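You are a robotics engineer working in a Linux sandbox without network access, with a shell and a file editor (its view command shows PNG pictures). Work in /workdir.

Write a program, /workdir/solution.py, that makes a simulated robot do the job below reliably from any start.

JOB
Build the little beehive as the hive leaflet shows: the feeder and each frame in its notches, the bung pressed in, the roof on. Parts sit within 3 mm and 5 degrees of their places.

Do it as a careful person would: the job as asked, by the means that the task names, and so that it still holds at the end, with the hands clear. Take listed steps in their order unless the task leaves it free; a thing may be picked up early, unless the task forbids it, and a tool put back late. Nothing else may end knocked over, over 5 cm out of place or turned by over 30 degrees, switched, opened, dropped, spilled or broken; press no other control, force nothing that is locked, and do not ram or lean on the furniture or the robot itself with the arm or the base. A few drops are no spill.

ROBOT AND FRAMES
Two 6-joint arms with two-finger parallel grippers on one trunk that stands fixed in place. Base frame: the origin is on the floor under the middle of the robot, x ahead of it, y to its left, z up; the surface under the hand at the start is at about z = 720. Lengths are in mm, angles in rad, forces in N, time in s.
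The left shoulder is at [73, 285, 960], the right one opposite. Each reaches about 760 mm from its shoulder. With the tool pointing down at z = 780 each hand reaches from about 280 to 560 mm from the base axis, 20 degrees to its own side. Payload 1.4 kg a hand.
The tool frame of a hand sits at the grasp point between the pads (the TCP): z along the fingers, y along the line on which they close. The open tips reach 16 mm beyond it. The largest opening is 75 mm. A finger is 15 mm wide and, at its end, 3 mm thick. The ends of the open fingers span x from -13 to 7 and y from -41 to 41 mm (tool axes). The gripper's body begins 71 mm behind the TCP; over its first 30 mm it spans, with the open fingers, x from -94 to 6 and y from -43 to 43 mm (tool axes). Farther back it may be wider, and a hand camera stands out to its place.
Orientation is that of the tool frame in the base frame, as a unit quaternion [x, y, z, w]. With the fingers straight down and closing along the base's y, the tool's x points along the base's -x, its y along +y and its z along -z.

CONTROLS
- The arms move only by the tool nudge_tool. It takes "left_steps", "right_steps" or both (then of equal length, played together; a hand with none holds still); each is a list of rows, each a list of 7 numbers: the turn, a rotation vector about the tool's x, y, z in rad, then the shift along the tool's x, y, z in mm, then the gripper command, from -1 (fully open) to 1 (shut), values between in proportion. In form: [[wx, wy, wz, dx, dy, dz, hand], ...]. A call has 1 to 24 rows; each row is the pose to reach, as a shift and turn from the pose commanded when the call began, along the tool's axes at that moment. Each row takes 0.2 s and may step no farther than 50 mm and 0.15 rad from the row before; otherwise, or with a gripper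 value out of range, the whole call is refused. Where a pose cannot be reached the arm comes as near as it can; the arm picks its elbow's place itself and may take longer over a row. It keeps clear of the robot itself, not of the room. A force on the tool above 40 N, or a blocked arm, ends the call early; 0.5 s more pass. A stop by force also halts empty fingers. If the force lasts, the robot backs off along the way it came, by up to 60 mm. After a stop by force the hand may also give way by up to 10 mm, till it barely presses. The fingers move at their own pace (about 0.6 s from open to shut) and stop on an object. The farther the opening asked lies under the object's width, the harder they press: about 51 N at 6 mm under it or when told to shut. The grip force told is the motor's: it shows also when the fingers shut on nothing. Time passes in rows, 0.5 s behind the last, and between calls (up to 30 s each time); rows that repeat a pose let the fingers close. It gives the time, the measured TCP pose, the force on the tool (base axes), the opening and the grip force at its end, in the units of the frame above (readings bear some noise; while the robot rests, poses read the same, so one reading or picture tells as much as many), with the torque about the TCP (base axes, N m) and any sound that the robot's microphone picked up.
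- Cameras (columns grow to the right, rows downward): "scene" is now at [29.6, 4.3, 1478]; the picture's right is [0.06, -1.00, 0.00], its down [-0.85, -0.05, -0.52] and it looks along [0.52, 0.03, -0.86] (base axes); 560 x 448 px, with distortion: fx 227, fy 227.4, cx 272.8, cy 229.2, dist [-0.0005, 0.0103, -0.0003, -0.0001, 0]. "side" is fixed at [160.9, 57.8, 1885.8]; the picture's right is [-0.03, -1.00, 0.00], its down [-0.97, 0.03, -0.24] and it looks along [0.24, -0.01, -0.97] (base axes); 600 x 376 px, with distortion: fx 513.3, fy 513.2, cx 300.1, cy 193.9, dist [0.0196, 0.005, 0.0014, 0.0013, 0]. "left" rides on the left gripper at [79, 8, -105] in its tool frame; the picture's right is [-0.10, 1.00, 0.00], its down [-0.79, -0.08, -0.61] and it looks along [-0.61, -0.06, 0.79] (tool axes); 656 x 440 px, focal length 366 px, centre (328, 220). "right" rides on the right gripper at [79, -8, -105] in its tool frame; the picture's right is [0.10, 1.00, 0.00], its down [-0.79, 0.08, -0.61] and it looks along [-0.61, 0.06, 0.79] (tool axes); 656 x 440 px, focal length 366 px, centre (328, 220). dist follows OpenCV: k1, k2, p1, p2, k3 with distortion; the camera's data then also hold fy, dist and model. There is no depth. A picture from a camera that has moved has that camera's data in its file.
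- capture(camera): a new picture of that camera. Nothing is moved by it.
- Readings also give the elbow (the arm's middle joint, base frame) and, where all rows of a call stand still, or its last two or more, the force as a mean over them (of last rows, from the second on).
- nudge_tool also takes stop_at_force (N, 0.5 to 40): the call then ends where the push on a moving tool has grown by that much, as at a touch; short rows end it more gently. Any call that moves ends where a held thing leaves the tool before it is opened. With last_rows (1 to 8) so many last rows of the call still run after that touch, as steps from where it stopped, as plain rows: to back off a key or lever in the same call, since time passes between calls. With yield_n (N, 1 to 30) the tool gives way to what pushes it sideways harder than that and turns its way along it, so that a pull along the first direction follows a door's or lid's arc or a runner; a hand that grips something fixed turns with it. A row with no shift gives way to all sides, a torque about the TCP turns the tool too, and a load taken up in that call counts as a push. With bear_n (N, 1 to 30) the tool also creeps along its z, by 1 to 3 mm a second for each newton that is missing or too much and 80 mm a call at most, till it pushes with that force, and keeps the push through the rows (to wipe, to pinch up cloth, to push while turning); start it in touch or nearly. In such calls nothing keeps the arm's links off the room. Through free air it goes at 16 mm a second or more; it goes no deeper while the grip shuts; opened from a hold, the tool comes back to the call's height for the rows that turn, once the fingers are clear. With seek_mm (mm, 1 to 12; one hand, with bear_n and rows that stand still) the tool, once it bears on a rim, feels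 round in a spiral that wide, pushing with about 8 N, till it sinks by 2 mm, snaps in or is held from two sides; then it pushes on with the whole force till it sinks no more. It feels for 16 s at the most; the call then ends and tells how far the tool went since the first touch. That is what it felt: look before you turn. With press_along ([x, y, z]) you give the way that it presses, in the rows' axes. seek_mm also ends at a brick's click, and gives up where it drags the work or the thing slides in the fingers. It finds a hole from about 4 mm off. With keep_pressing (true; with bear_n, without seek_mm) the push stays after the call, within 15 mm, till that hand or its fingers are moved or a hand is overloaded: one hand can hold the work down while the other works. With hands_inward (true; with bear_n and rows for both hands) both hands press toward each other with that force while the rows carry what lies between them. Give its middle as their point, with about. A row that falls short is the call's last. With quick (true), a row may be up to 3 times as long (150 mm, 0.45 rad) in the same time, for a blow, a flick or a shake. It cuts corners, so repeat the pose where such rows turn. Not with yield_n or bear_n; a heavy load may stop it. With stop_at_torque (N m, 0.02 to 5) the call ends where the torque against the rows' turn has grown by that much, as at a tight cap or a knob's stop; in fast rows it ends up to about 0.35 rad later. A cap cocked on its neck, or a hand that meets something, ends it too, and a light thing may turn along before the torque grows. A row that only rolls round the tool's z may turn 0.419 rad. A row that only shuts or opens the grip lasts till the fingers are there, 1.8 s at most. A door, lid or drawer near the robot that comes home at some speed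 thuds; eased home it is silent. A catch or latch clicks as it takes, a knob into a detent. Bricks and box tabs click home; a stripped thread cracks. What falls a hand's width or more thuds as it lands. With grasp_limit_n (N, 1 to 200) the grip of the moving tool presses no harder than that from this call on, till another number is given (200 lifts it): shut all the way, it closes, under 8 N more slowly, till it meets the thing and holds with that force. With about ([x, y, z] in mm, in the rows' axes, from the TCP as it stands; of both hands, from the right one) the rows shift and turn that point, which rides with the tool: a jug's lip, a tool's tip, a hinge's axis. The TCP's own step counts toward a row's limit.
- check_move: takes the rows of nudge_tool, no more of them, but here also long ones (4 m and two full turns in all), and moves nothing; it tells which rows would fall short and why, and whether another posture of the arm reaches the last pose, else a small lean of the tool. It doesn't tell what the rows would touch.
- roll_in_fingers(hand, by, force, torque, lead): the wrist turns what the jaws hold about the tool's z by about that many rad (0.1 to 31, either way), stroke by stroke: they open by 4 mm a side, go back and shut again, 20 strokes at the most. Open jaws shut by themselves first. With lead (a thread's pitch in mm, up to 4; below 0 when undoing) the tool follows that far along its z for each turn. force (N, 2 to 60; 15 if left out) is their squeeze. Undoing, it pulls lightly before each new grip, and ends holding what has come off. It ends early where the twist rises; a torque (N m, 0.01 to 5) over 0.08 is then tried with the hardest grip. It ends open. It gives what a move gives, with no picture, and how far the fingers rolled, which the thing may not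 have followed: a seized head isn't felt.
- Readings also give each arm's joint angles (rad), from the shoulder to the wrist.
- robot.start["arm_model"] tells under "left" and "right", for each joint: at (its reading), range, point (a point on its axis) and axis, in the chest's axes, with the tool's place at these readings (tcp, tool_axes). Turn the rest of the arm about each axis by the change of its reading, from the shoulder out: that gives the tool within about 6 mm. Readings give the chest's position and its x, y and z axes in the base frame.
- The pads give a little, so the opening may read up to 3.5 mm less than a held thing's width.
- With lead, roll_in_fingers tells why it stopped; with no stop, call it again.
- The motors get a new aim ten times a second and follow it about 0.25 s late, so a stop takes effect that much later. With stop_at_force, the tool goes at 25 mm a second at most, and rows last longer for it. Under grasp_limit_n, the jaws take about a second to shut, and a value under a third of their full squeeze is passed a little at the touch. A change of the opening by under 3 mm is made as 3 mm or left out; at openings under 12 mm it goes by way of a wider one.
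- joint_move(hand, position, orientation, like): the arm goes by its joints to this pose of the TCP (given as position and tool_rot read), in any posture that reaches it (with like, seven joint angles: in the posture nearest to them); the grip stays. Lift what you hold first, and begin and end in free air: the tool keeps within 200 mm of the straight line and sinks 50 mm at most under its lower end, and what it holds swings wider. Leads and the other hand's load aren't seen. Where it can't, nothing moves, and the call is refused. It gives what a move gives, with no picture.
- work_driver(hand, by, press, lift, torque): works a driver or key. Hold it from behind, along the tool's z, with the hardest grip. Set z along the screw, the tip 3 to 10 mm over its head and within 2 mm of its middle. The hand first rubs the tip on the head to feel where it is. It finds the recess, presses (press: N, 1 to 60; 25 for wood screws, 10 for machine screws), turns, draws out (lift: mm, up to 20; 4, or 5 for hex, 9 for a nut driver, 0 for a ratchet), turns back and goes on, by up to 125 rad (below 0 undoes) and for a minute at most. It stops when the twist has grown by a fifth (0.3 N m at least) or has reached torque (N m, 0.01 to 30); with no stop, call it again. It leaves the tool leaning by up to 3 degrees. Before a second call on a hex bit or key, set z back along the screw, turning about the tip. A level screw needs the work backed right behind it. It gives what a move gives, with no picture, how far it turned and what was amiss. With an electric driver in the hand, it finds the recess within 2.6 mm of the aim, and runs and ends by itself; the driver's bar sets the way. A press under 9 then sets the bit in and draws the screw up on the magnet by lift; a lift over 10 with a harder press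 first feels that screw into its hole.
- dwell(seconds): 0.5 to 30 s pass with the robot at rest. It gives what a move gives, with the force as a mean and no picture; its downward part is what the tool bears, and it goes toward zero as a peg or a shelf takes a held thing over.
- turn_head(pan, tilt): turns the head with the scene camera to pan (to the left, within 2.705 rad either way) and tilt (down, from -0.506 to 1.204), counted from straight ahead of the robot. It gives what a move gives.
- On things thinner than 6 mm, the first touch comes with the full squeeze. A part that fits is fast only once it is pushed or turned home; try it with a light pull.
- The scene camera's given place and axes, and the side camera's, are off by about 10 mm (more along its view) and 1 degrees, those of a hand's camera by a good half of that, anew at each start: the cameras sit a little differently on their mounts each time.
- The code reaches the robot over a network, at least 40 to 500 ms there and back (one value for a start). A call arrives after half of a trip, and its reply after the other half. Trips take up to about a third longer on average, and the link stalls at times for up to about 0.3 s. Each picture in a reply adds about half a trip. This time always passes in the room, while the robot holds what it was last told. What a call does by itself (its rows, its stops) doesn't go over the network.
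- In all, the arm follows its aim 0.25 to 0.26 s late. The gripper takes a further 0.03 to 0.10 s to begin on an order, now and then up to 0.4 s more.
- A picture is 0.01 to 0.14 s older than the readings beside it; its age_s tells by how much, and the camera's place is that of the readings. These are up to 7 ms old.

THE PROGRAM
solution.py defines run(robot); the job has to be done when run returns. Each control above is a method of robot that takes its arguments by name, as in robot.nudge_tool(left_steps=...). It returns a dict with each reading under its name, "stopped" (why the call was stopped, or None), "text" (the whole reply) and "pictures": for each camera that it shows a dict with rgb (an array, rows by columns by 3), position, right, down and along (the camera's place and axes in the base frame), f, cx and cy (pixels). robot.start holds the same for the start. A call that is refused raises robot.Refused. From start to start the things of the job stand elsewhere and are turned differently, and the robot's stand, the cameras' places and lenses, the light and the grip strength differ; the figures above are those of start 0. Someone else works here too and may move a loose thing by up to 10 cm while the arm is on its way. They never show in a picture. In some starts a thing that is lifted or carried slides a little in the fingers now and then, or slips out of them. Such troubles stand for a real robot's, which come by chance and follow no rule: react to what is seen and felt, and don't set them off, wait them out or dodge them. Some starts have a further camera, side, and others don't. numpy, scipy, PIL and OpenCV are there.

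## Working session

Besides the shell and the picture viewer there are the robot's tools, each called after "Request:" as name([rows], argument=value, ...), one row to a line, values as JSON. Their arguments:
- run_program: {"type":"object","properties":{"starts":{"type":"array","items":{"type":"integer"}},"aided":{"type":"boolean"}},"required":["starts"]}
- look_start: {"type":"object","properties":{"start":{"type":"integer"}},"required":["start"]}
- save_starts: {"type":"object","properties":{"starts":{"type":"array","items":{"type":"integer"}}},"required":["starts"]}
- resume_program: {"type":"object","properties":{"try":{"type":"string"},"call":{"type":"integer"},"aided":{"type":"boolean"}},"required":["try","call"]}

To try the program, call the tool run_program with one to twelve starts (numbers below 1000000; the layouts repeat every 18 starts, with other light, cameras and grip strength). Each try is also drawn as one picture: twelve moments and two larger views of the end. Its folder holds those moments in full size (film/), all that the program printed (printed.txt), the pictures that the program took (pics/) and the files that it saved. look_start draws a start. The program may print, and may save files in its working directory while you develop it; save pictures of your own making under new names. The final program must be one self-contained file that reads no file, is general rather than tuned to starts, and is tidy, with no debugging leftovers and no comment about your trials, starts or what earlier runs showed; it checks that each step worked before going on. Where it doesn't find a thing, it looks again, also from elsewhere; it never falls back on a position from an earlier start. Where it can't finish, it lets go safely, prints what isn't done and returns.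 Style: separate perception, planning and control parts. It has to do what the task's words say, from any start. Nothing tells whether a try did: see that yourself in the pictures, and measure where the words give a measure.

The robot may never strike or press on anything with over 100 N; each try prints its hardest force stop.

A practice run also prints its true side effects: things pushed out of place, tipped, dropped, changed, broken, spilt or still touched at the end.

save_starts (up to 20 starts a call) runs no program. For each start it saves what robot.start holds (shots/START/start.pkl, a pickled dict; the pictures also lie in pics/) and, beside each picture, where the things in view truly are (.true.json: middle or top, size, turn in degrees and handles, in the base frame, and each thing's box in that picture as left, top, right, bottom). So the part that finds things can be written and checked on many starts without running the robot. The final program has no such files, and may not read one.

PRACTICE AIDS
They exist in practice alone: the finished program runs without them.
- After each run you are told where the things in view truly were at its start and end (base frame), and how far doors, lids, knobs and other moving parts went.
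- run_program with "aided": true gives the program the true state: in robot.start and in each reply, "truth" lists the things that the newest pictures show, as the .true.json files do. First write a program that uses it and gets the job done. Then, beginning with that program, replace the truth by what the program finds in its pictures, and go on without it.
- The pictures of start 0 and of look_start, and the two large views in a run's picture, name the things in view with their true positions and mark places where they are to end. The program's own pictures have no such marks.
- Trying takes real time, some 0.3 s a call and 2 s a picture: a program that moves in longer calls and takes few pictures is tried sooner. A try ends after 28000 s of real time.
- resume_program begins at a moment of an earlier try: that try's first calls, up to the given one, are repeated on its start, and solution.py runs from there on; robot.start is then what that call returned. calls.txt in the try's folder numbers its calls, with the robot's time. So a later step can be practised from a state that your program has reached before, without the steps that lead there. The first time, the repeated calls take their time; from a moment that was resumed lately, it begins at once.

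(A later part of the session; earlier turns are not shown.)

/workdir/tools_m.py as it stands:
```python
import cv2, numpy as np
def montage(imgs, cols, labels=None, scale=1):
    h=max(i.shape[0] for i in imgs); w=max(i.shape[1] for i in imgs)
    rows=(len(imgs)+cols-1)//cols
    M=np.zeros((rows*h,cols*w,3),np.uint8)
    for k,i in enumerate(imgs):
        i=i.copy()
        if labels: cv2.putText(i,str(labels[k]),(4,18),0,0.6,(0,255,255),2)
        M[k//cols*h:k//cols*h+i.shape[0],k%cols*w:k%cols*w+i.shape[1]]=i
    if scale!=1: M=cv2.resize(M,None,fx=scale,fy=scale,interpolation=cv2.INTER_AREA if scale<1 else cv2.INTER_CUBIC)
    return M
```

View /workdir/v/a.png

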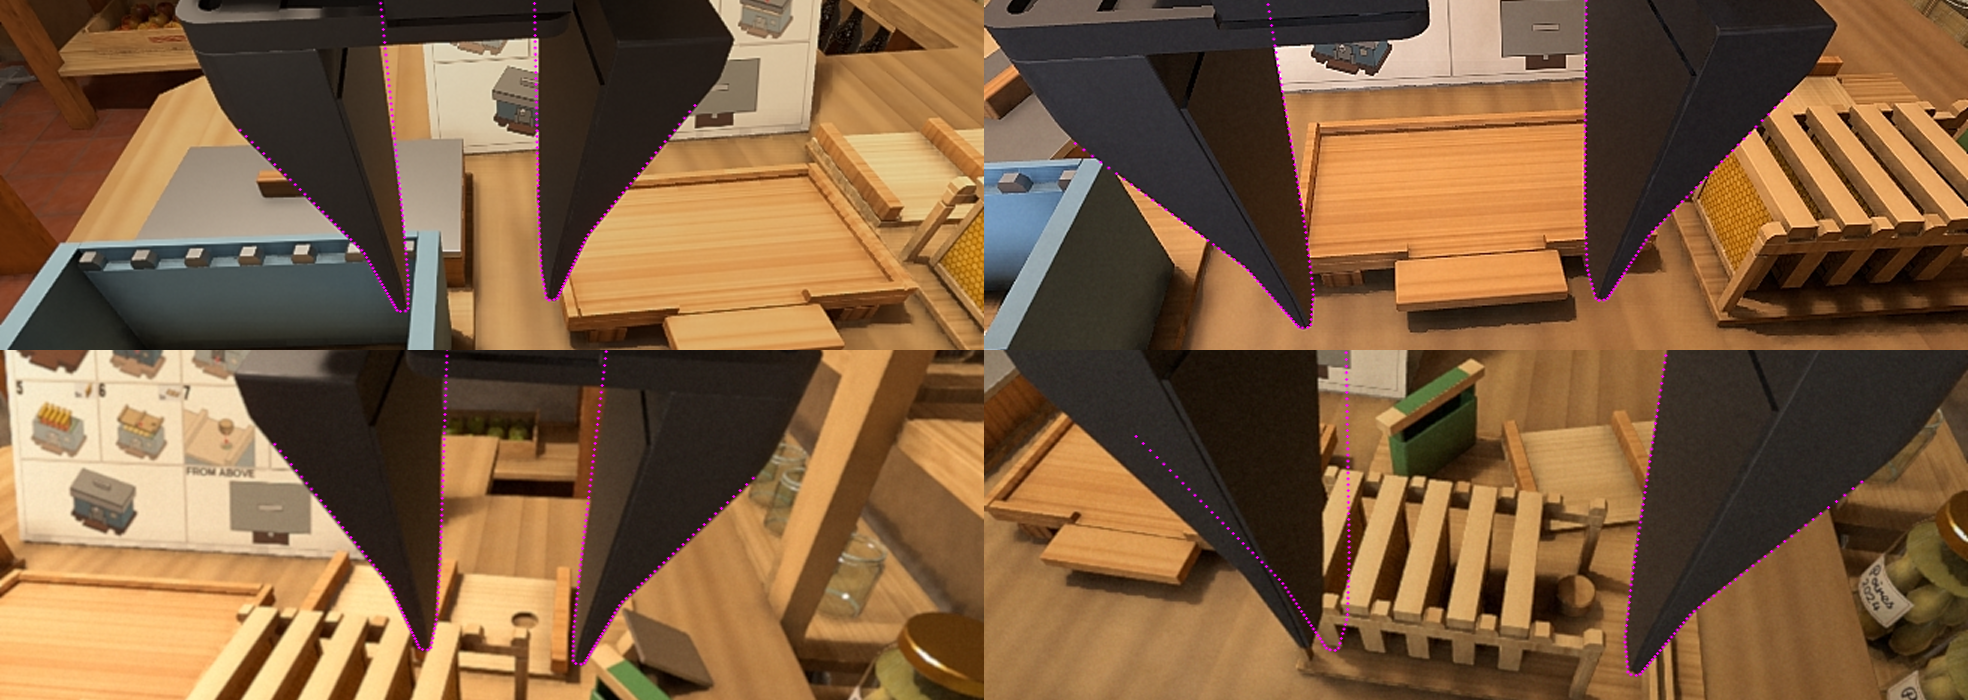

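```bash
cd /workdir; ls; ls src runs v; cat src/a_geometry.py; cat src/d_match.py
```

```text
dev.py
kin0.py
lib0.py
lib1.py
m1.py
m2.py
m3.py
m4.py
m5.py
m_box.py
mont.py
pics
runs
shots
solution.py
src
start0
tools_m.py
truth.py
v
runs:
002_start3
003_start0
005_start0
006_start11
006_start15
006_start2
006_start3
006_start5
007_start0

src:
a_geometry.py
d_match.py

v:
a.png
b.png
boxT.pkl
c.png
cal_left.pkl
scene0.png
scene1.png
scene2.png
side0.png
side1.png
side2.png
truth.txt
import itertools

import cv2
import numpy as np
from scipy.spatial import ConvexHull
from scipy.spatial.transform import Rotation

# ======================================================================================
# Geometry: poses are 4 x 4 matrices in mm, bodies are unions of convex solids
# ======================================================================================

UP = np.array([0.0, 0.0, 1.0])


def pose(position=(0, 0, 0), rotation=None):
    T = np.eye(4)
    T[:3, 3] = position
    if rotation is not None:
        T[:3, :3] = rotation
    return T


def turn(axis, degrees):
    return pose(rotation=Rotation.from_euler(axis, degrees, degrees=True).as_matrix())


def shift(x=0.0, y=0.0, z=0.0):
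    return pose((x, y, z))


def inverse(T):
    out = np.zeros_like(T)
    out[..., :3, :3] = np.swapaxes(T[..., :3, :3], -1, -2)
    out[..., :3, 3] = -np.einsum("...ji,...j->...i", T[..., :3, :3], T[..., :3, 3])
    out[..., 3, 3] = 1
    return out


def apply(T, points):
    return points @ np.swapaxes(T[..., :3, :3], -1, -2) + (T[:3, 3] if T.ndim == 2 else T[..., None, :3, 3])


def from_twist(v):
    """Pose from a shift (mm) and a rotation vector (rad)."""
    return pose(v[:3], cv2.Rodrigues(np.array(v[3:6], float))[0])


def to_twist(T):
    return np.r_[T[:3, 3], Rotation.from_matrix(T[:3, :3]).as_rotvec()]


def skew(v):
    return np.array([[0, -v[2], v[1]], [v[2], 0, -v[0]], [-v[1], v[0], 0]])


def adjoint(T):
    """Maps a small twist in T's own axes to the axes that T is given in."""
    R = T[:3, :3]
    return np.block([[R, skew(T[:3, 3]) @ R], [np.zeros((3, 3)), R]])


def unit(v):
    return v / (np.linalg.norm(v, axis=-1, keepdims=True) + 1e-12)


def yaw_of(T):
    return np.degrees(np.arctan2(T[1, 0] - T[0, 1], T[0, 0] + T[1, 1]))


def tilt_of(T):
    return np.degrees(np.arccos(np.clip(T[2, 2], -1, 1)))


def gap(A, B):
    """Distance (mm) and angle (degrees) between two poses."""
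    v = to_twist(inverse(A) @ B)
    return np.linalg.norm(v[:3]), np.degrees(np.linalg.norm(v[3:]))


def blend(A, B, share):
    return A @ from_twist(to_twist(inverse(A) @ B) * share)


class Solid:
    """A convex solid. Its material tells which flush joints show as edges."""

    def __init__(self, corners, material="wood", smooth=False):
        hull = ConvexHull(np.array(corners, float))
        self.corners = hull.points[hull.vertices]
        self.material, self.smooth = material, smooth
        _, first = np.unique(hull.equations.round(4) + 0.0, axis=0, return_index=True)
        self.planes = hull.equations[first]
        self.edges = []
        for a, (face, others) in enumerate(zip(hull.simplices, hull.neighbors)):
            for k, b in enumerate(others):
                normals = hull.equations[[a, b], :3]
                if a < b and normals[0] @ normals[1] < 0.9999:
                    self.edges.append((*hull.points[np.delete(face, k)], *normals))

    def depth(self, points):
        """Below zero inside; outside it is a lower bound of the distance."""
        return (points @ self.planes[:, :3].T + self.planes[:, 3]).max(-1)


def block(x, y, z, material="wood"):
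    return Solid(list(itertools.product(x, y, z)), material)


def loft(*levels, material="wood"):
    """Hull of rectangles, each given as (x range, y range, z)."""
    return Solid([(a, b, z) for x, y, z in levels for a in x for b in y], material)


def lathe(*levels, material="wood", centre=(0, 0), sides=24):
    """Hull of circles, each given as (radius, z)."""
    angles = np.arange(sides) * 2 * np.pi / sides
    ring = np.c_[np.cos(angles), np.sin(angles)]
    return Solid([(*(centre + r * c), z) for r, z in levels for c in ring], material, smooth=True)


def span(a, b, side=1):
    return sorted((a * side, b * side))


class Body:
    """A union of convex solids, with points sampled along its visible edges."""

    def __init__(self, solids, spacing=4.0, lines=()):
        self.solids, self.spacing = solids, spacing
        self.corners = np.vstack([s.corners for s in solids])
        self.low, self.high = self.corners.min(0), self.corners.max(0)
        self.middle = (self.low + self.high) / 2
        self.radius = np.linalg.norm(self.high - self.middle)
        self._sample_edges(spacing, lines)

    def depth(self, points):
        return np.min([s.depth(points) for s in self.solids], axis=0)

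    def _sample_edges(self, spacing, lines):
        rows = []
        edges = [(*e, s.smooth) for s in self.solids for e in s.edges] + [(*l, False) for l in lines]
        for number, (a, b, n1, n2, smooth) in enumerate(edges):
            a, b = np.array(a, float), np.array(b, float)
            length = np.linalg.norm(b - a)
            count = max(1, round(length / spacing))
            outline_only = smooth and np.dot(n1, n2) > 0.9
            if length > 1.5:
                for t in (np.arange(count) + 0.5) / count:
                    rows.append([*(a + t * (b - a)), *unit(b - a), *n1, *n2, outline_only, number,
                                 number >= len(edges) - len(lines)])
        rows = np.array(rows, float)
        rows = rows[np.sort(np.unique(rows[:, :3].round(1), axis=0, return_index=True)[1])]
        points, along, n1 = rows[:, :3], rows[:, 3:6], rows[:, 6:9]
        angles = (np.arange(24) + 0.5) * np.pi / 12
        ring = points[:, None] + 0.2 * (np.cos(angles)[:, None] * n1[:, None]
                                        + np.sin(angles)[:, None] * np.cross(along, n1)[:, None])
        inside = np.array([s.depth(ring) < 0 for s in self.solids])
        filled = inside.any(0).sum(1)
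        materials = sum(inside[[s.material == m for s in self.solids]].any((0, 2)).astype(int)
                        for m in {s.material for s in self.solids})
        keep = (filled < 24) & ((filled != 12) | (materials > 1) | (rows[:, 12] > 0)) | (rows[:, 14] > 0)
        rows = rows[keep]
        self.points, self.along = rows[:, :3], rows[:, 3:6]
        self.normals = rows[:, 6:12].reshape(-1, 2, 3)
        self.outline_only, self.edge = rows[:, 12] > 0, rows[:, 13].astype(int)

    def hides(self, points, eye, grow=-0.05, start=0.4):
        """Which of the points the body hides from the eye (all in the body's axes)."""
        rays = eye - points
        length = np.linalg.norm(rays, axis=1)
        rays = rays / length[:, None]
        hidden = np.zeros(len(points), bool)
        off = self.middle - points
        near = np.flatnonzero(np.linalg.norm(np.cross(off, rays), axis=1) < self.radius + grow + 1)
        points, rays, length = points[near], rays[near], length[near]
        for solid in self.solids:
            height = points @ solid.planes[:, :3].T + solid.planes[:, 3] - grow
            rate = rays @ solid.planes[:, :3].T
            t = -height / np.where(np.abs(rate) < 1e-9, 1e-9, rate)
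            enter = np.where(rate < -1e-9, t, start).max(1)
            leave = np.where(rate >= -1e-9, t, np.inf).min(1)
            hidden[near] |= np.maximum(enter, start) < np.minimum(leave, length)
        return hidden

    def visible(self, eye):
        """Indices of the edge points seen from the eye, given in the body's axes."""
        facing = np.einsum("nkj,nj->nk", self.normals, eye - self.points) > 0
        index = np.flatnonzero(~self.outline_only | (facing[:, 0] != facing[:, 1]))
        return index[~self.hides(self.points[index], eye)]
# ======================================================================================
# Perception I: fitting a body's edges to one picture
# ======================================================================================

BINS = 12


class Picture:
    """A camera picture, its lens, and maps of the nearest edge of each direction."""

    def __init__(self, data):
        rgb = data["rgb"]
        self.f = float(data["f"])
        self.centre = np.array([data["cx"], data["cy"]]) - 0.5
        if "dist" in data:
            lens = np.array([[self.f, 0, self.centre[0]], [0, data["fy"], self.centre[1]], [0, 0, 1]])
            ideal = lens.copy()
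            ideal[1, 1] = self.f
            rgb = cv2.undistort(rgb, lens, np.array(data["dist"], float), None, ideal)
        self.rgb = rgb
        self.size = np.array(rgb.shape[1::-1])
        axes = np.array([data["right"], data["down"], data["along"]]).T
        self.told_pose = pose(data["position"], Rotation.from_matrix(axes).as_matrix())
        self.log = cv2.GaussianBlur(np.log(rgb.astype(np.float32) + 25), (0, 0), 0.6)
        self.blocked = np.zeros(rgb.shape[:2], bool)
        self._maps = None

    def project(self, points):
        return points[..., :2] / np.maximum(points[..., 2:], 1.0) * self.f + self.centre

    def inside(self, pixels, border=3):
        return ((pixels > border) & (pixels < self.size - 1 - border)).all(-1)

    def index(self, pixels):
        column = np.clip(pixels[..., 0] + 0.5, 0, self.size[0] - 1).astype(np.int32)
        return np.clip(pixels[..., 1] + 0.5, 0, self.size[1] - 1).astype(np.int32), column

    def block_out(self, solids, T, margin=3):
        """Marks the outline of solids (T: their pose in the camera) as not to be looked at."""
        mask = np.zeros(self.blocked.shape, np.uint8)
        for solid in solids:
            corners = apply(T, solid.corners)
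            if (corners[:, 2] > 5).all():
                cv2.fillConvexPoly(mask, cv2.convexHull(self.project(corners).astype(np.int32)), 1)
        self.blocked |= cv2.dilate(mask, np.ones((2 * margin + 1,) * 2, np.uint8)) > 0

    @property
    def maps(self):
        """Per direction and pixel: the way (x, y) to the nearest edge, and its strength."""
        if self._maps is None:
            y, x = np.mgrid[-5:6, -5:6]
            normals = [(np.cos(a), np.sin(a)) for a in np.arange(BINS) * np.pi / BINS]
            slopes = []
            for nx, ny in normals:
                across, along = x * nx + y * ny, y * nx - x * ny
                kernel = across * np.exp(-across ** 2 / 1.1 - along ** 2 / 9.0)
                slope = cv2.filter2D(self.log, -1, (kernel / (kernel * across).sum()).astype(np.float32))
                slopes.append(np.sqrt(np.einsum("ijk,ijk->ij", slope, slope)))
            strongest = np.max(slopes, axis=0)
            self.faint = float(np.clip(2.0 * np.percentile(strongest[::4, ::4], 25), 0.02, 0.06))
            grid = np.dstack(np.meshgrid(*map(np.arange, self.size))).astype(np.float32)
            self._maps = np.zeros((BINS, *strongest.shape, 3), np.float32)
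            for out, slope, (nx, ny) in zip(self._maps, slopes, normals):
                before, after = (cv2.warpAffine(slope, np.float32([[1, 0, s * nx], [0, 1, s * ny]]), tuple(self.size),
                                                borderMode=cv2.BORDER_REPLICATE) for s in (1, -1))
                edge = (slope > before) & (slope >= after) & (slope > 0.88 * strongest) & (slope > 0.8 * self.faint)
                edge[0, 0] = True
                _, label = cv2.distanceTransformWithLabels((~edge).astype(np.uint8), cv2.DIST_L2, 5,
                                                           labelType=cv2.DIST_LABEL_PIXEL)
                a, b, c = before[edge], slope[edge], after[edge]
                offset = np.clip(0.5 * (a - c) / np.minimum(a - 2 * b + c, -1e-9), -0.5, 0.5)
                table = np.c_[grid[edge] + offset[:, None] * [nx, ny], b * b / (b * b + self.faint ** 2)]
                out[:] = table.astype(np.float32)[label - 1]
                out[..., :2] -= grid
        return self._maps

    def nearest_edge(self, pixels, bins):
        rows, columns = self.index(pixels)
        found = self.maps[bins, rows, columns]
        return found[..., :2] + np.stack([columns, rows], -1) - pixels, found[..., 2]

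    def edge_offsets(self, pixels, normals, sigma):
        """Sub-pixel way along each normal to the edges near by, with a weight and a match score."""
        reach = np.ceil(3 * sigma + 1)
        steps = np.arange(-reach - 0.5, reach + 0.51, 0.5)
        line = pixels[:, None] + steps[:, None] * normals[:, None]
        tangents = normals[:, None, ::-1] * [-1, 1]
        profile = sum(cv2.remap(self.log, (line + k * tangents).astype(np.float32), None, cv2.INTER_LINEAR,
                                borderMode=cv2.BORDER_REPLICATE) for k in range(-2, 3)) / 5
        slope = np.linalg.norm(profile[:, 2:] - profile[:, :-2], axis=2)
        a, b, c = slope[:, :-2], slope[:, 1:-1], slope[:, 2:]
        way = steps[2:-2] + np.clip(0.25 * (a - c) / np.minimum(a - 2 * b + c, -1e-9), -0.5, 0.5)
        weight = ((b > a) & (b >= c)) * b * b / (b * b + self.faint ** 2) * np.exp(-way ** 2 / (2 * sigma ** 2))
        total = weight.sum(1)
        return (weight * way).sum(1) / (total + 1e-9), total / (total + 0.25), weight.max(1)


def direction_bins(normals):
    return np.round(np.arctan2(normals[..., 1], normals[..., 0]) * BINS / np.pi).astype(int) % BINS


class Outline:
    """The edge points of a body that a picture should show, about evenly spread over it."""

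    def __init__(self, picture, body, T, screens=(), spacing=4.0):
        index = body.visible(inverse(T)[:3, 3])
        points = apply(T, body.points[index])
        pixels = picture.project(points)
        step = picture.project(points + body.along[index] @ T[:3, :3].T) - pixels
        length = np.linalg.norm(step, axis=1)
        keep = (points[:, 2] > 20) & picture.inside(pixels) & ~picture.blocked[picture.index(pixels)]
        keep &= (index * 0.618034) % 1 < length * body.spacing / spacing
        for screen, S in screens:
            back = inverse(S)
            keep[keep] = ~screen.hides(apply(back, points[keep]), back[:3, 3], grow=-0.5, start=2.5)
        self.index = index[keep]
        self.points = body.points[self.index]
        self.pixels = pixels[keep]
        self.normals = unit(step[keep])[:, ::-1] * [-1, 1]
        self.picture = picture

    def __len__(self):
        return len(self.index)

    def jacobian(self, T):
        """Pixels and their motion along the normals per twist of the body in its own axes."""
        p, n = apply(T, self.points), self.normals
        a = np.c_[n, -(n * p[:, :2]).sum(1) / p[:, 2]] * (self.picture.f / p[:, 2:]) @ T[:3, :3]
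        return self.picture.project(p), np.c_[a, np.cross(self.points, a)]


class Match:
    """A fitted pose in the camera, what the picture alone tells of it, and how well it fits."""

    def __init__(self, T, information=None, pull=None, score=0.0, count=0, merit=-np.inf):
        self.T, self.information, self.pull = T, information, pull
        self.score, self.count, self.merit = score, count, merit


def scatter_fit(picture, outline, T, covariance, starts):
    """Twists of T that fit best, found by running many starts to their nearest edges at once."""
    pixels, J = outline.jacobian(T)
    spread = np.sqrt(np.median(np.einsum("ni,ij,nj->n", J, covariance, J)))
    twists = np.random.default_rng(0).normal(size=(starts, 6)) @ np.linalg.cholesky(covariance).T * 1.2
    twists[0] = 0
    prior, bins = np.linalg.inv(covariance), direction_bins(outline.normals)
    pairs = (J[:, :, None] * J[:, None]).reshape(-1, 36)
    widest = np.clip(0.6 * spread, 1.5, 7)
    for step, sigma in enumerate(np.r_[widest, np.geomspace(widest, 1.3, 9), 1.1]):
        poses = np.tile(np.eye(4), (len(twists), 1, 1))
        poses[:, :3, :3], poses[:, :3, 3] = Rotation.from_rotvec(twists[:, 3:]).as_matrix(), twists[:, :3]
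        pixels = picture.project(apply(T @ poses, outline.points))
        way, strength = picture.nearest_edge(pixels, bins)
        error = (way * outline.normals).sum(-1)
        weight = strength * np.exp(-(error ** 2 + 0.2 * (way ** 2).sum(-1)) / (2.4 * sigma ** 2))
        weight *= picture.inside(pixels, 0)
        merit = 0.3 * weight.sum(1) - 0.5 * np.einsum("ki,ij,kj->k", twists, prior, twists)
        noise = 8 * sigma
        H = (weight @ pairs).reshape(-1, 6, 6) / noise + prior
        twists = twists + 1.3 * np.linalg.solve(H, ((weight * error) @ J / noise - twists @ prior)[..., None])[..., 0]
        if step in (4, 7):
            twists = twists[np.argsort(-merit)[:max(8, len(twists) // 2)]]
    best = []
    for twist in twists[np.argsort(-merit)]:
        if len(best) < 3 and all(np.sqrt(np.mean((J @ (twist - other)) ** 2)) > 1.0 for other in best):
            best.append(twist)
    return best


def polish_fit(picture, body, T, expected, covariance, screens):
    """Sub-pixel fit from T on, held near the expected pose by its covariance."""
    prior = np.linalg.inv(covariance)
    for step, sigma in enumerate((2.0, 1.5, 1.2, 1.0, 1.0, 0.8, 0.8)):
        if step in (0, 3):
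            outline = Outline(picture, body, T, screens)
            if len(outline) < 8:
                return Match(T)
        pixels, J = outline.jacobian(T)
        error, weight, score = picture.edge_offsets(pixels, outline.normals, sigma)
        hits = np.bincount(body.edge[outline.index], weight)[body.edge[outline.index]]
        weight = weight / (0.5 + 0.12 * hits)
        information, pull = J.T @ (J * weight[:, None]), J.T @ (weight * error)
        off = to_twist(inverse(expected) @ T)
        match = Match(T, information, pull, score.mean(), len(outline),
                      0.3 * (score - 0.3).sum() - 0.5 * off @ prior @ off)
        T = T @ from_twist(1.2 * np.linalg.solve(information + prior, pull - prior @ off))
    return match


def fit_body(picture, body, T, covariance, screens=(), starts=120):
    """Best fit of the body near the pose T (in the camera), whose twist has this covariance."""
    outline = Outline(picture, body, T, screens)
    if len(outline) > 350:
        outline = Outline(picture, body, T, screens, spacing=4.0 * len(outline) / 300)
    if len(outline) < 8:
        return Match(T)
    fits = [polish_fit(picture, body, T @ from_twist(twist), T, covariance, screens)
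            for twist in scatter_fit(picture, outline, T, covariance, starts)]
    return max(fits, key=lambda match: match.merit)
```

```bash
cd /workdir; cat lib1.py; cat dev.py; cat m_box.py; cat m5.py
```

```text
import numpy as np, cv2, pickle, time
from scipy.spatial.transform import Rotation as Rot
DOWN=np.array([[-1.,0,0],[0,1,0],[0,0,-1]])
def Rz(a): return Rot.from_euler('z',a,degrees=True).as_matrix()
def Ry(a): return Rot.from_euler('y',a,degrees=True).as_matrix()
def Rx(a): return Rot.from_euler('x',a,degrees=True).as_matrix()
LO=np.array([-2.583,-1.536,0.035,-1.536,0.035,-2.059]); HI=np.array([3.019,2.059,3.054,1.536,3.107,2.059])
def ik(h,p,R):
    """p (...,3), R (...,3,3) -> q (...,6), margin (rad, <0 unreachable)"""
    s=-1. if h=='left' else 1.
    W=p-R@np.array([44.,0,166.3])-np.array([60.,-300*s,960])
    a1=np.arctan2(W[...,1],W[...,0]); r=np.hypot(W[...,0],W[...,1])-20
    c,n=np.cos(a1),np.sin(a1)
    M=R@DOWN
    M=np.stack([c[...,None]*M[...,0,:]+n[...,None]*M[...,1,:],-n[...,None]*M[...,0,:]+c[...,None]*M[...,1,:],M[...,2,:]],-2)
    b=np.arcsin(np.clip(-M[...,1,2],-1,1)); phi=np.arctan2(M[...,0,2],M[...,2,2]); g=np.arctan2(M[...,1,0],M[...,1,1])
    x=r+74*np.sin(phi); z=W[...,2]+74*np.cos(phi)
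    L1=264.;L2=np.hypot(245,60); d=np.hypot(x,z)
    ce=(d*d-L1*L1-L2*L2)/(2*L1*L2); e=np.arccos(np.clip(ce,-1,1))
    a2=np.arctan2(x,z)-np.arctan2(L2*np.sin(e),L1+L2*np.cos(e))
    a3=e+np.arctan2(60,245)
    a4=phi-a2-a3+np.pi
    q=np.stack([s*a1,a2,a3,a4,np.pi/2-s*b,-s*g],-1)
    m=np.minimum(np.minimum(q-LO,HI-q).min(-1),(L1+L2-d)/100)
    return q,m
CAM={h:(np.array([79,8*s,-105.]),np.array([[-0.1*s,1,0],[-0.79,-0.08*s,-0.61],[-0.61,-0.06*s,0.79]]).T) for h,s in (('left',1),('right',-1))}
class Bot:
    def __init__(s,robot):
        s.r=robot; s.last=robot.start
        s.cmd={h:s.meas(h) for h in ('left','right')}
        s.grip={'left':-1.,'right':-1.}
        s.n=0; s.log=[]
    def meas(s,h):
        return np.array(s.last[h+'_position'],float),Rot.from_quat(s.last[h+'_tool_rot']).as_matrix()
    def go(s,h,p,R=None,grip=None,step=40,astep=0.13,hold=0,quiet=True,**kw):
        p=np.array(p,float)
        if grip is not None: s.grip[h]=grip
        if R is None: R=s.cmd[h][1]
        if ik(h,p,R)[1]<0.0: print('UNREACHABLE',h,p,ik(h,p,R)); return None
        while True:
            p0,R0=s.cmd[h]
            d=R0.T@(p-p0); w=Rot.from_matrix(R0.T@R).as_rotvec()
            n=max(1,int(np.ceil(max(np.linalg.norm(d)/step,np.linalg.norm(w)/astep))))
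            m=min(n,24)
            rows=[[*map(float,w*k/n),*map(float,d*k/n),s.grip[h]] for k in range(1,m+1)]
            if m==n: rows=(rows+rows[-1:]*hold)[:24]
            s.last=s.r.nudge_tool(**{h+'_steps':rows},**kw)
            s.cmd[h]=(p0+R0@d*m/n,R0@Rot.from_rotvec(w*m/n).as_matrix())
            if s.last['stopped']:
                print('STOP',s.last['stopped']); s.cmd[h]=s.meas(h); break
            if m==n: break
        pm,Rm=s.meas(h)
        if not quiet: print(h,'cmd',s.cmd[h][0].round(1),'err',(pm-s.cmd[h][0]).round(1),np.degrees(Rot.from_matrix(Rm@s.cmd[h][1].T).as_rotvec()).round(1),'F',s.last[h+'_force'],'w',s.last[h+'_width'],s.last[h+'_grasp_force'],s.last['text'].split('\n')[0][:150])
        if np.linalg.norm(pm-s.cmd[h][0])>25: s.cmd[h]=(pm,Rm)
        return s.last
    def shot(s,cam,name):
        r=s.r.capture(camera=cam)
        r=dict(r); r['state']={k:v for k,v in s.last.items() if k not in('pictures',)}
        pickle.dump(r,open(name+'.pkl','wb'))
        cv2.imwrite(name+'.png',r['pictures'][cam]['rgb'][...,::-1])
        return r
    def view(s,h,target,dist,yaw,pitch,name,zmin=860,row=120,roll=0):
        for pt in range(pitch,70,3):
            R=Rz(yaw)@Ry(-pt)@Rx(roll)@DOWN
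            c,A=CAM[h]; ray=A@np.array([0,(row-220)/366,1]); ray/=np.linalg.norm(ray)
            p=np.array(target)-R@(c+ray*dist)
            if p[2]<zmin: p=p+R@ray*(zmin-p[2])/(R@ray)[2]
            if ik(h,p,R)[1]>0.03: break
        if s.go(h,p,R) is not None: return s.shot(h,name)
def thing(T,name): return [t for t in T if t['name']==name]
import sys,pickle,glob,os
exec(open('/workdir/src/a_geometry.py').read())
from tools_m import montage
np.set_printoptions(precision=2,suppress=True,linewidth=170)
class Pic:
    def __init__(s,d):
        s.rgb=d['rgb']; s.f=d['f']; s.c=np.array([d['cx'],d['cy']])-0.5
        R=Rotation.from_matrix(np.array([d['right'],d['down'],d['along']]).T).as_matrix()
        s.T=pose(d['position'],R)
        L=np.log(s.rgb.astype(np.float32)+20); L=cv2.GaussianBlur(L,(0,0),0.7)
        s.G=np.dstack([cv2.Sobel(L,-1,1,0,ksize=1),cv2.Sobel(L,-1,0,1,ksize=1)])/2; s.L=L
    def proj(s,P): return P[...,:2]/P[...,2:]*s.f+s.c
def load(f):
    d=pickle.load(open(f,'rb')); cam=list(d['pictures'])[0]; p=Pic(d['pictures'][cam]); p.d=d; p.cam=cam; p.name=os.path.basename(f)[:-4]; return p
def profiles(pic,uv,n,r):
    k=np.arange(-r-.5,r+.51,0.5); t=np.c_[-n[:,1],n[:,0]]
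    acc=0
    for o in (-2,-1,0,1,2):
        q=(uv[:,None]+k[None,:,None]*n[:,None]+o*t[:,None]).astype(np.float32)
        acc=acc+cv2.remap(pic.L,q[...,0],q[...,1],cv2.INTER_LINEAR,borderMode=cv2.BORDER_REPLICATE)
    acc/=5
    return k[1:-1],np.linalg.norm(acc[:,2:]-acc[:,:-2],axis=2)
def samples(pic,body,T,mask=None):
    eye=inverse(T)[:3,3]; i=body.visible(eye); P=apply(T,body.points[i]); ok=P[:,2]>15
    i,P=i[ok],P[ok]; uv=pic.proj(P); d=pic.proj(P+body.along[i]@T[:3,:3].T*.1)-uv; d=unit(d)
    h,w=pic.rgb.shape[:2]; ok=(uv>3).all(1)&(uv<[w-4,h-4]).all(1)
    if mask is not None:
        ok[ok]=~mask[uv[ok,1].astype(int),uv[ok,0].astype(int)]
    return i[ok],P[ok],uv[ok],np.c_[-d[ok,1],d[ok,0]]
def peaks(k,g):
    m=(g[:,1:-1]>g[:,:-2])&(g[:,1:-1]>=g[:,2:])
    off=0.25*(g[:,:-2]-g[:,2:])/np.minimum(g[:,:-2]-2*g[:,1:-1]+g[:,2:],-1e-9)
    return k[1:-1]+np.clip(off,-.5,.5),np.where(m,g[:,1:-1],0)
def soft(pic,uv,n,sig):
    k,g=profiles(pic,uv,n,int(np.ceil(3*sig+1))); d,a=peaks(k,g)
    a=a*a/(a*a+0.04**2); w=a*np.exp(-d*d/(2*sig*sig)); W=w.sum(1)
    return (w*d).sum(1)/(W+1e-9),W/(W+0.2),w.max(1)
def jac(pic,P,n):
    a=np.c_[n,-(n*P[:,:2]).sum(1)/P[:,2]]*(pic.f/P[:,2:]); return a
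def fit(pic,body,T,mask=None,sigs=(12,12,8,8,6,6,4,4,3,3,2,2,1.5,1.5,1,1,1,.8,.8)):
    for sig in sigs:
        i,P,uv,n=samples(pic,body,T,mask)
        if len(i)<8: return T,0
        e,w,q=soft(pic,uv,n,sig); a=jac(pic,P,n)@T[:3,:3]; J=np.c_[a,np.cross(body.points[i],a)]
        H=J.T@(J*w[:,None])+np.diag([1e-2]*3+[1e2]*3)*sig
        T=T@from_twist(np.linalg.solve(H,J.T@(w*e))*(1.5 if sig>1.4 else 1))
    return T,q.mean()
def draw(pic,items,scale=2,mask=None,flip=True):
    im=cv2.resize(pic.rgb[...,::-1],None,fx=scale,fy=scale,interpolation=cv2.INTER_CUBIC)
    for body,T in items:
        i,P,uv,n=samples(pic,body,T,mask)
        for u in (uv+.5)*scale-.5: cv2.circle(im,tuple((u*16).astype(int)),int(16*.9),(255,0,255),-1,cv2.LINE_AA,4)
    return np.ascontiguousarray(im[::-1,::-1]) if flip else im
def rectify(pic,T,o,u,v,ur,vr,px=5,grid=10):
    """plane o+a*u+b*v in body axes; a to the right, b upward"""
    a=np.arange(ur[0],ur[1],1/px); b=np.arange(vr[1],vr[0],-1/px)
    P=np.array(o)+a[None,:,None]*np.array(u)+b[:,None,None]*np.array(v)
    q=pic.proj(apply(T,P.reshape(-1,3))).reshape(len(b),len(a),2).astype(np.float32)
    im=cv2.remap(pic.rgb[...,::-1],q[...,0],q[...,1],cv2.INTER_CUBIC)
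    im=(255*(im/255.)**0.75).astype(np.uint8)
    for x in np.arange(np.ceil(ur[0]/grid)*grid,ur[1],grid):
        X=int(round((x-ur[0])*px)); cv2.putText(im,'%d'%x,(X-8,12),0,.4,(0,255,255),1)
        for y in np.arange(np.ceil(vr[0]/grid)*grid,vr[1],grid):
            Y=int(round((vr[1]-y)*px)); cv2.drawMarker(im,(X,Y),(0,0,255),cv2.MARKER_CROSS,5,1)
    for y in np.arange(np.ceil(vr[0]/grid)*grid,vr[1],grid): cv2.putText(im,'%d'%y,(0,int((vr[1]-y)*px)+4),0,.4,(0,255,255),1)
    return im
def gmask(cam):
    m=np.zeros((440,656),np.uint8)
    if cam=='left': P=[[(25,0),(25,80),(75,150),(215,272),(235,272),(215,90),(310,88),(310,55),(398,55),(398,255),(420,258),(565,80),(500,0)]]
    else: P=[[(656-x,y) for x,y in [(10,0),(10,80),(65,150),(215,272),(232,272),(200,90),(310,88),(310,55),(400,55),(400,255),(425,258),(580,70),(520,0)]]]
    cv2.fillPoly(m,np.array(P),1); return cv2.dilate(m,np.ones((9,9),np.uint8))[::-1,::-1]>0
def all_edges(body): return np.array([(e[0],e[1]) for s in body.solids for e in s.edges]+[(l[0],l[1]) for l in getattr(body,'lines',[])],float)
def displacement(B0,B1):
    E=all_edges(B1); a=E[:,0]; d=E[:,1]-a; L=np.linalg.norm(d,axis=1); d=d/L[:,None]
    v=B0.points[:,None]-a[None]; t=np.clip((v*d).sum(2),0,L); r=t[...,None]*d-v
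    c=np.linalg.norm(r,axis=2)+100*(np.abs(B0.along@d.T)<0.99)
    j=c.argmin(1); return r[np.arange(len(j)),j]*(c.min(1)<1)[:,None]
def shape_fit(build,par,free,views,sigs=(3,3,2,2,1.5,1.5,1,1,.8,.8),fixed_pose=False):
    par=dict(par); Ts=[v[1] for v in views]; m=len(free); N=m+6*len(views)
    for sig in sigs:
        B=build(**par); D=np.stack([displacement(B,build(**{**par,k:par[k]+.04}))/.04 for k in free],-1) if m else np.zeros((len(B.points),3,0))
        H=np.diag([0.3]*m+([1e-2]*3+[1e2]*3)*len(views))*sig; g=np.zeros(N); Q=[]
        if fixed_pose: H[m:,m:]*=1e8
        for v,((pic,_,mask),T) in enumerate(zip(views,Ts)):
            i,P,uv,n=samples(pic,B,T,mask); e,w,q=soft(pic,uv,n,sig); a=jac(pic,P,n)@T[:3,:3]
            J=np.zeros((len(i),N)); J[:,:m]=np.einsum('nj,njk->nk',a,D[i]); J[:,m+6*v:m+6*v+6]=np.c_[a,np.cross(B.points[i],a)]
            H+=J.T@(J*w[:,None]); g+=J.T@(w*e); Q.append(q.mean())
        x=np.linalg.solve(H,g)*1.3
        for k,d in zip(free,x): par[k]+=d
        Ts=[T@from_twist(x[m+6*v:m+6*v+6]) for v,T in enumerate(Ts)]
    sd=np.sqrt(np.diag(np.linalg.inv(H)))[:m]
    print(' '.join(f'{k}={par[k]:.2f}({s:.2f})' for k,s in zip(free,sd)),'q',np.array(Q))
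    return par,Ts
def multifit(p,B,T0,mask,r=8,n=12,ang=1.5,sigs=(6,6,4,4,3,3,2,2,1.5,1.5,1,1,1)):
    rng=np.random.default_rng(0)
    return max((fit(p,B,from_twist(np.r_[rng.normal(size=3)*r,0,0,0]*(k>0))@T0@from_twist(np.r_[0,0,0,rng.normal(size=3)*np.radians(ang)*(k>0)]),mask,sigs) for k in range(n)),key=lambda r:r[1])
exec(open('/workdir/src/d_match.py').read())
_load=load
def load(f):
    p=_load(f); p.P=Picture(p.d['pictures'][p.cam])
    if p.cam in('left','right'):
        p.mask=gmask(p.cam); p.P.blocked=p.mask
        p.q=np.array(p.d['state'][p.cam+'_joint angles'])[[0,1,3,4,5,6]]
    return p
def camcov(T,mm,deg,omm=1,odeg=.5):
    A=adjoint(inverse(T)); return A@np.diag([mm**2]*3+[np.radians(deg)**2]*3)@A.T+np.diag([omm**2]*3+[np.radians(odeg)**2]*3)
from dev import *
def box(hx=66.5,hy=122,H=105,iy=108.3,lx=60.6,ix=52.6,lz=92,tb=7.2,tt=4.3,tz=101.3,tv=97,tx=52.6,gi=34.2,go=43.2,gx=72,gz=44.6,gv=40,gc=1.5,fi=27.2,fx=74.5,fz=44.7,fv=39,fc=1.5,fo=43.2):
    S=[block((-hx,hx),span(iy,hy,s),(0,H)) for s in (1,-1)]+[block(span(lx,hx,s),(-iy,iy),(lz,H)) for s in (1,-1)]
    S+=[block((ix,hx),(-iy,iy),(0,lz)),block((-hx,-ix),(-iy,iy),(12,lz))]+[block((-hx,-ix),span(25,iy,s),(0,12)) for s in (1,-1)]
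    for s in (1,-1):
        for k in range(-3,4):
            y=34*k; X=span(tx,lx,s); S.append(loft((X,(y-tb,y+tb),lz),(X,(y-tb,y+tb),tv),(X,(y-tt,y+tt),tz),material='tin'))
        X=(-gx,-hx); S.append(loft((X,span(gi,go,s),0),(X,span(gi,go,s),gv),(X,span(gi+gc,go-gc,s),gz),material='tin'))
        Y=span(fi,fo,s); S.append(loft(((-fx,-gx),Y,0),((-fx,-gx),Y,fv),((-fx,-gx-fc),Y,fz),material='tin'))
    S.append(block((-hx-.3,-hx),(-96,-66),(46.5,76.5),'paper'))
    return Body(S)
import inspect
def defaults(f): return {k:v.default for k,v in inspect.signature(f).parameters.items()}
if __name__=='__main__':
    par=defaults(box); Ts=pickle.load(open('v/boxT.pkl','rb')); V=[]
    Tw=pose((399.5,395,730))@turn('z',-3)
    for k in range(1,8):
        p=load(f'runs/005_start0/box{k}.pkl')
        T,q=multifit(p,box(**par),Ts[k-1],gmask('left'),n=1 if k not in(4,7) else 40); V.append((p,T,gmask('left')))
    par,Ts=shape_fit(box,par,'hx H iy lx ix lz tb tt tz tv tx gi go gx gz gc fi fx fz fv fo'.split(),V)
    for (p,_,_),T in zip(V,Ts):
        e=to_twist(inverse(p.T)@Tw@inverse(T)); print(e[:3],np.degrees(e[3:]),p.d['state']['left_joint angles'])
    pickle.dump(Ts,open('v/boxT.pkl','wb'))
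    B=box(**par)
    cv2.imwrite('v/a.png',montage([draw(V[k][0],[(B,Ts[k])],1.5,gmask('left')) for k in (3,6)],2))
from m_box import *
def finger(z0=16,a0=-4,b0=5,t0=2.5,za=10,aa=-10,z1=-7,a1=-22,b1=6,t1=7,z2=-50,a2=-60,b2=6.5,t2=21):
    ta=t0+(t1-t0)*(z0-za)/(z0-z1); ba=b0+(b1-b0)*(z0-za)/(z0-z1)
    a1=aa+(a2-aa)*(za-z1)/(za-z2)
    B=Body([loft(((a0,b0),(0,t0),z0),((aa,ba),(0,ta),za),((a1,b1),(0,t1),z1)),loft(((a1,b1),(0,t1),z1),((a2,b2),(0,t2),z2))],1.5)
    k=(B.points[:,2]>z2+3)&~((np.abs(B.points[:,2]-z1)<.01))&~((B.points[:,1]<.01)&(B.points[:,0]>3)&(B.points[:,2]<z0-.1))
    for n in ('points','along','normals','outline_only','edge'): setattr(B,n,getattr(B,n)[k])
    B.outline_only[:]=True
    return B
MOUNT={'left':pose((79,7.5,-105),Rotation.from_rotvec(np.radians([-28.36,-31.36,91.76])).as_matrix()),'right':pose((79,-7.5,-105),Rotation.from_rotvec(np.radians([-30.54,-27.72,81.13])).as_matrix())}
MIR=np.diag([1,-1,1,1.])
if __name__=='__main__':
  par=defaults(finger); G=[]
  for h in MOUNT:
    V=[]
    for k in range(3):
        p=load(f'runs/007_start0/grip_{h}{k}.pkl'); V.append((p,p.d['state'][h+'_width']))
    G.append((h,V))
    for s in range(1,24):
        st=pickle.load(open(f'shots/{s}/start.pkl','rb')); G.append((h,[(Pic(st['pictures'][h]),st[h+'_width'])]))
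  for h,V in G:
    for p,w in V: p.G=None; p.P=None
  X=np.zeros((len(G),10)); free=[k for k in par if k!='a1']; m=len(free); SD=np.array([3]*3+[.008]*3+[.004,2.5,2.5,.008])
  B=finger(**par)
  for g,(h,V) in enumerate(G):
    p,w=V[0]; P=Picture(dict(rgb=p.rgb,f=p.f,cx=328,cy=220,right=[1,0,0],down=[0,1,0],along=[0,0,1],position=[0,0,0]))
    S=[Solid(apply(M@shift(y=w/2),s.corners)) for s in B.solids for M in (np.eye(4),MIR)]; BB=Body(S,1.5); BB.outline_only[:]=True
    T0=inverse(MOUNT[h]); mt=fit_body(P,BB,T0,camcov(T0,3,.6,.1,.01),starts=200); X[g,:6]=to_twist(inverse(MOUNT[h])@inverse(mt.T))
  for sig in (4,4,3,3,2,2,1.5,1.5,1,1,1,1):
    B=finger(**par); D=np.stack([displacement(B,finger(**{**par,k:par[k]+.04}))/.04 for k in free],-1)
    N=m+10*len(G); H=np.diag(np.r_[[.3]*m,np.tile(1/SD**2,len(G))]); gr=np.r_[np.zeros(m),(-X/SD**2).ravel()]; Q=[]
    for g,(h,V) in enumerate(G):
      for p,w in V:
        for M in (np.eye(4),MIR):
            T=inverse(MOUNT[h]@from_twist(X[g,:6]))@M@shift(y=w/2)
            i,P,uv,n=samples(p,B,T); r=(uv-p.c); r2=(r*r).sum(1,keepdims=True)/p.f**2
            Dk=np.stack([r,np.tile([1.,0],(len(r),1)),np.tile([0,1.],(len(r),1)),r*r2],-1)
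            e,wt,q=soft(p,uv+Dk@X[g,6:],n,sig); a=jac(p,P,n); wt=wt*.5/sig
            J=np.c_[np.einsum('nj,njk->nk',a@T[:3,:3],D[i]),-a,-np.cross(P,a),np.einsum('nj,njk->nk',n,Dk)]
            ix=np.r_[:m,m+10*g:m+10*g+10]; H[np.ix_(ix,ix)]+=J.T@(J*wt[:,None]); gr[ix]+=J.T@(wt*e); Q.append(q.mean())
    x=np.linalg.solve(H,gr)
    for k,d in zip(free,x): par[k]+=d
    X+=x[m:].reshape(-1,10)
  print({k:round(float(v),2) for k,v in par.items()},np.sqrt(np.diag(np.linalg.inv(H)))[:m],np.mean(Q),np.min(Q))
  sc=np.array([1]*3+[57.3]*3+[100,1,1,100])
  for h in MOUNT:
    Y=X[[g for g in range(len(G)) if G[g][0]==h]]*sc; print(h,Y[0],'\n mean',Y.mean(0),'\n sd',Y.std(0))
  I=[]
  for g in (0,5,24,30):
    h,V=G[g]; p,w=V[-1]; p.c=p.c+X[g,7:9]; p.f*=1+X[g,6]; I.append(draw(p,[(finger(**par),inverse(MOUNT[h]@from_twist(X[g,:6]))@M@shift(y=w/2)) for M in (np.eye(4),MIR)],1.5)[80:430])
  cv2.imwrite('v/a.png',montage(I,2))
```

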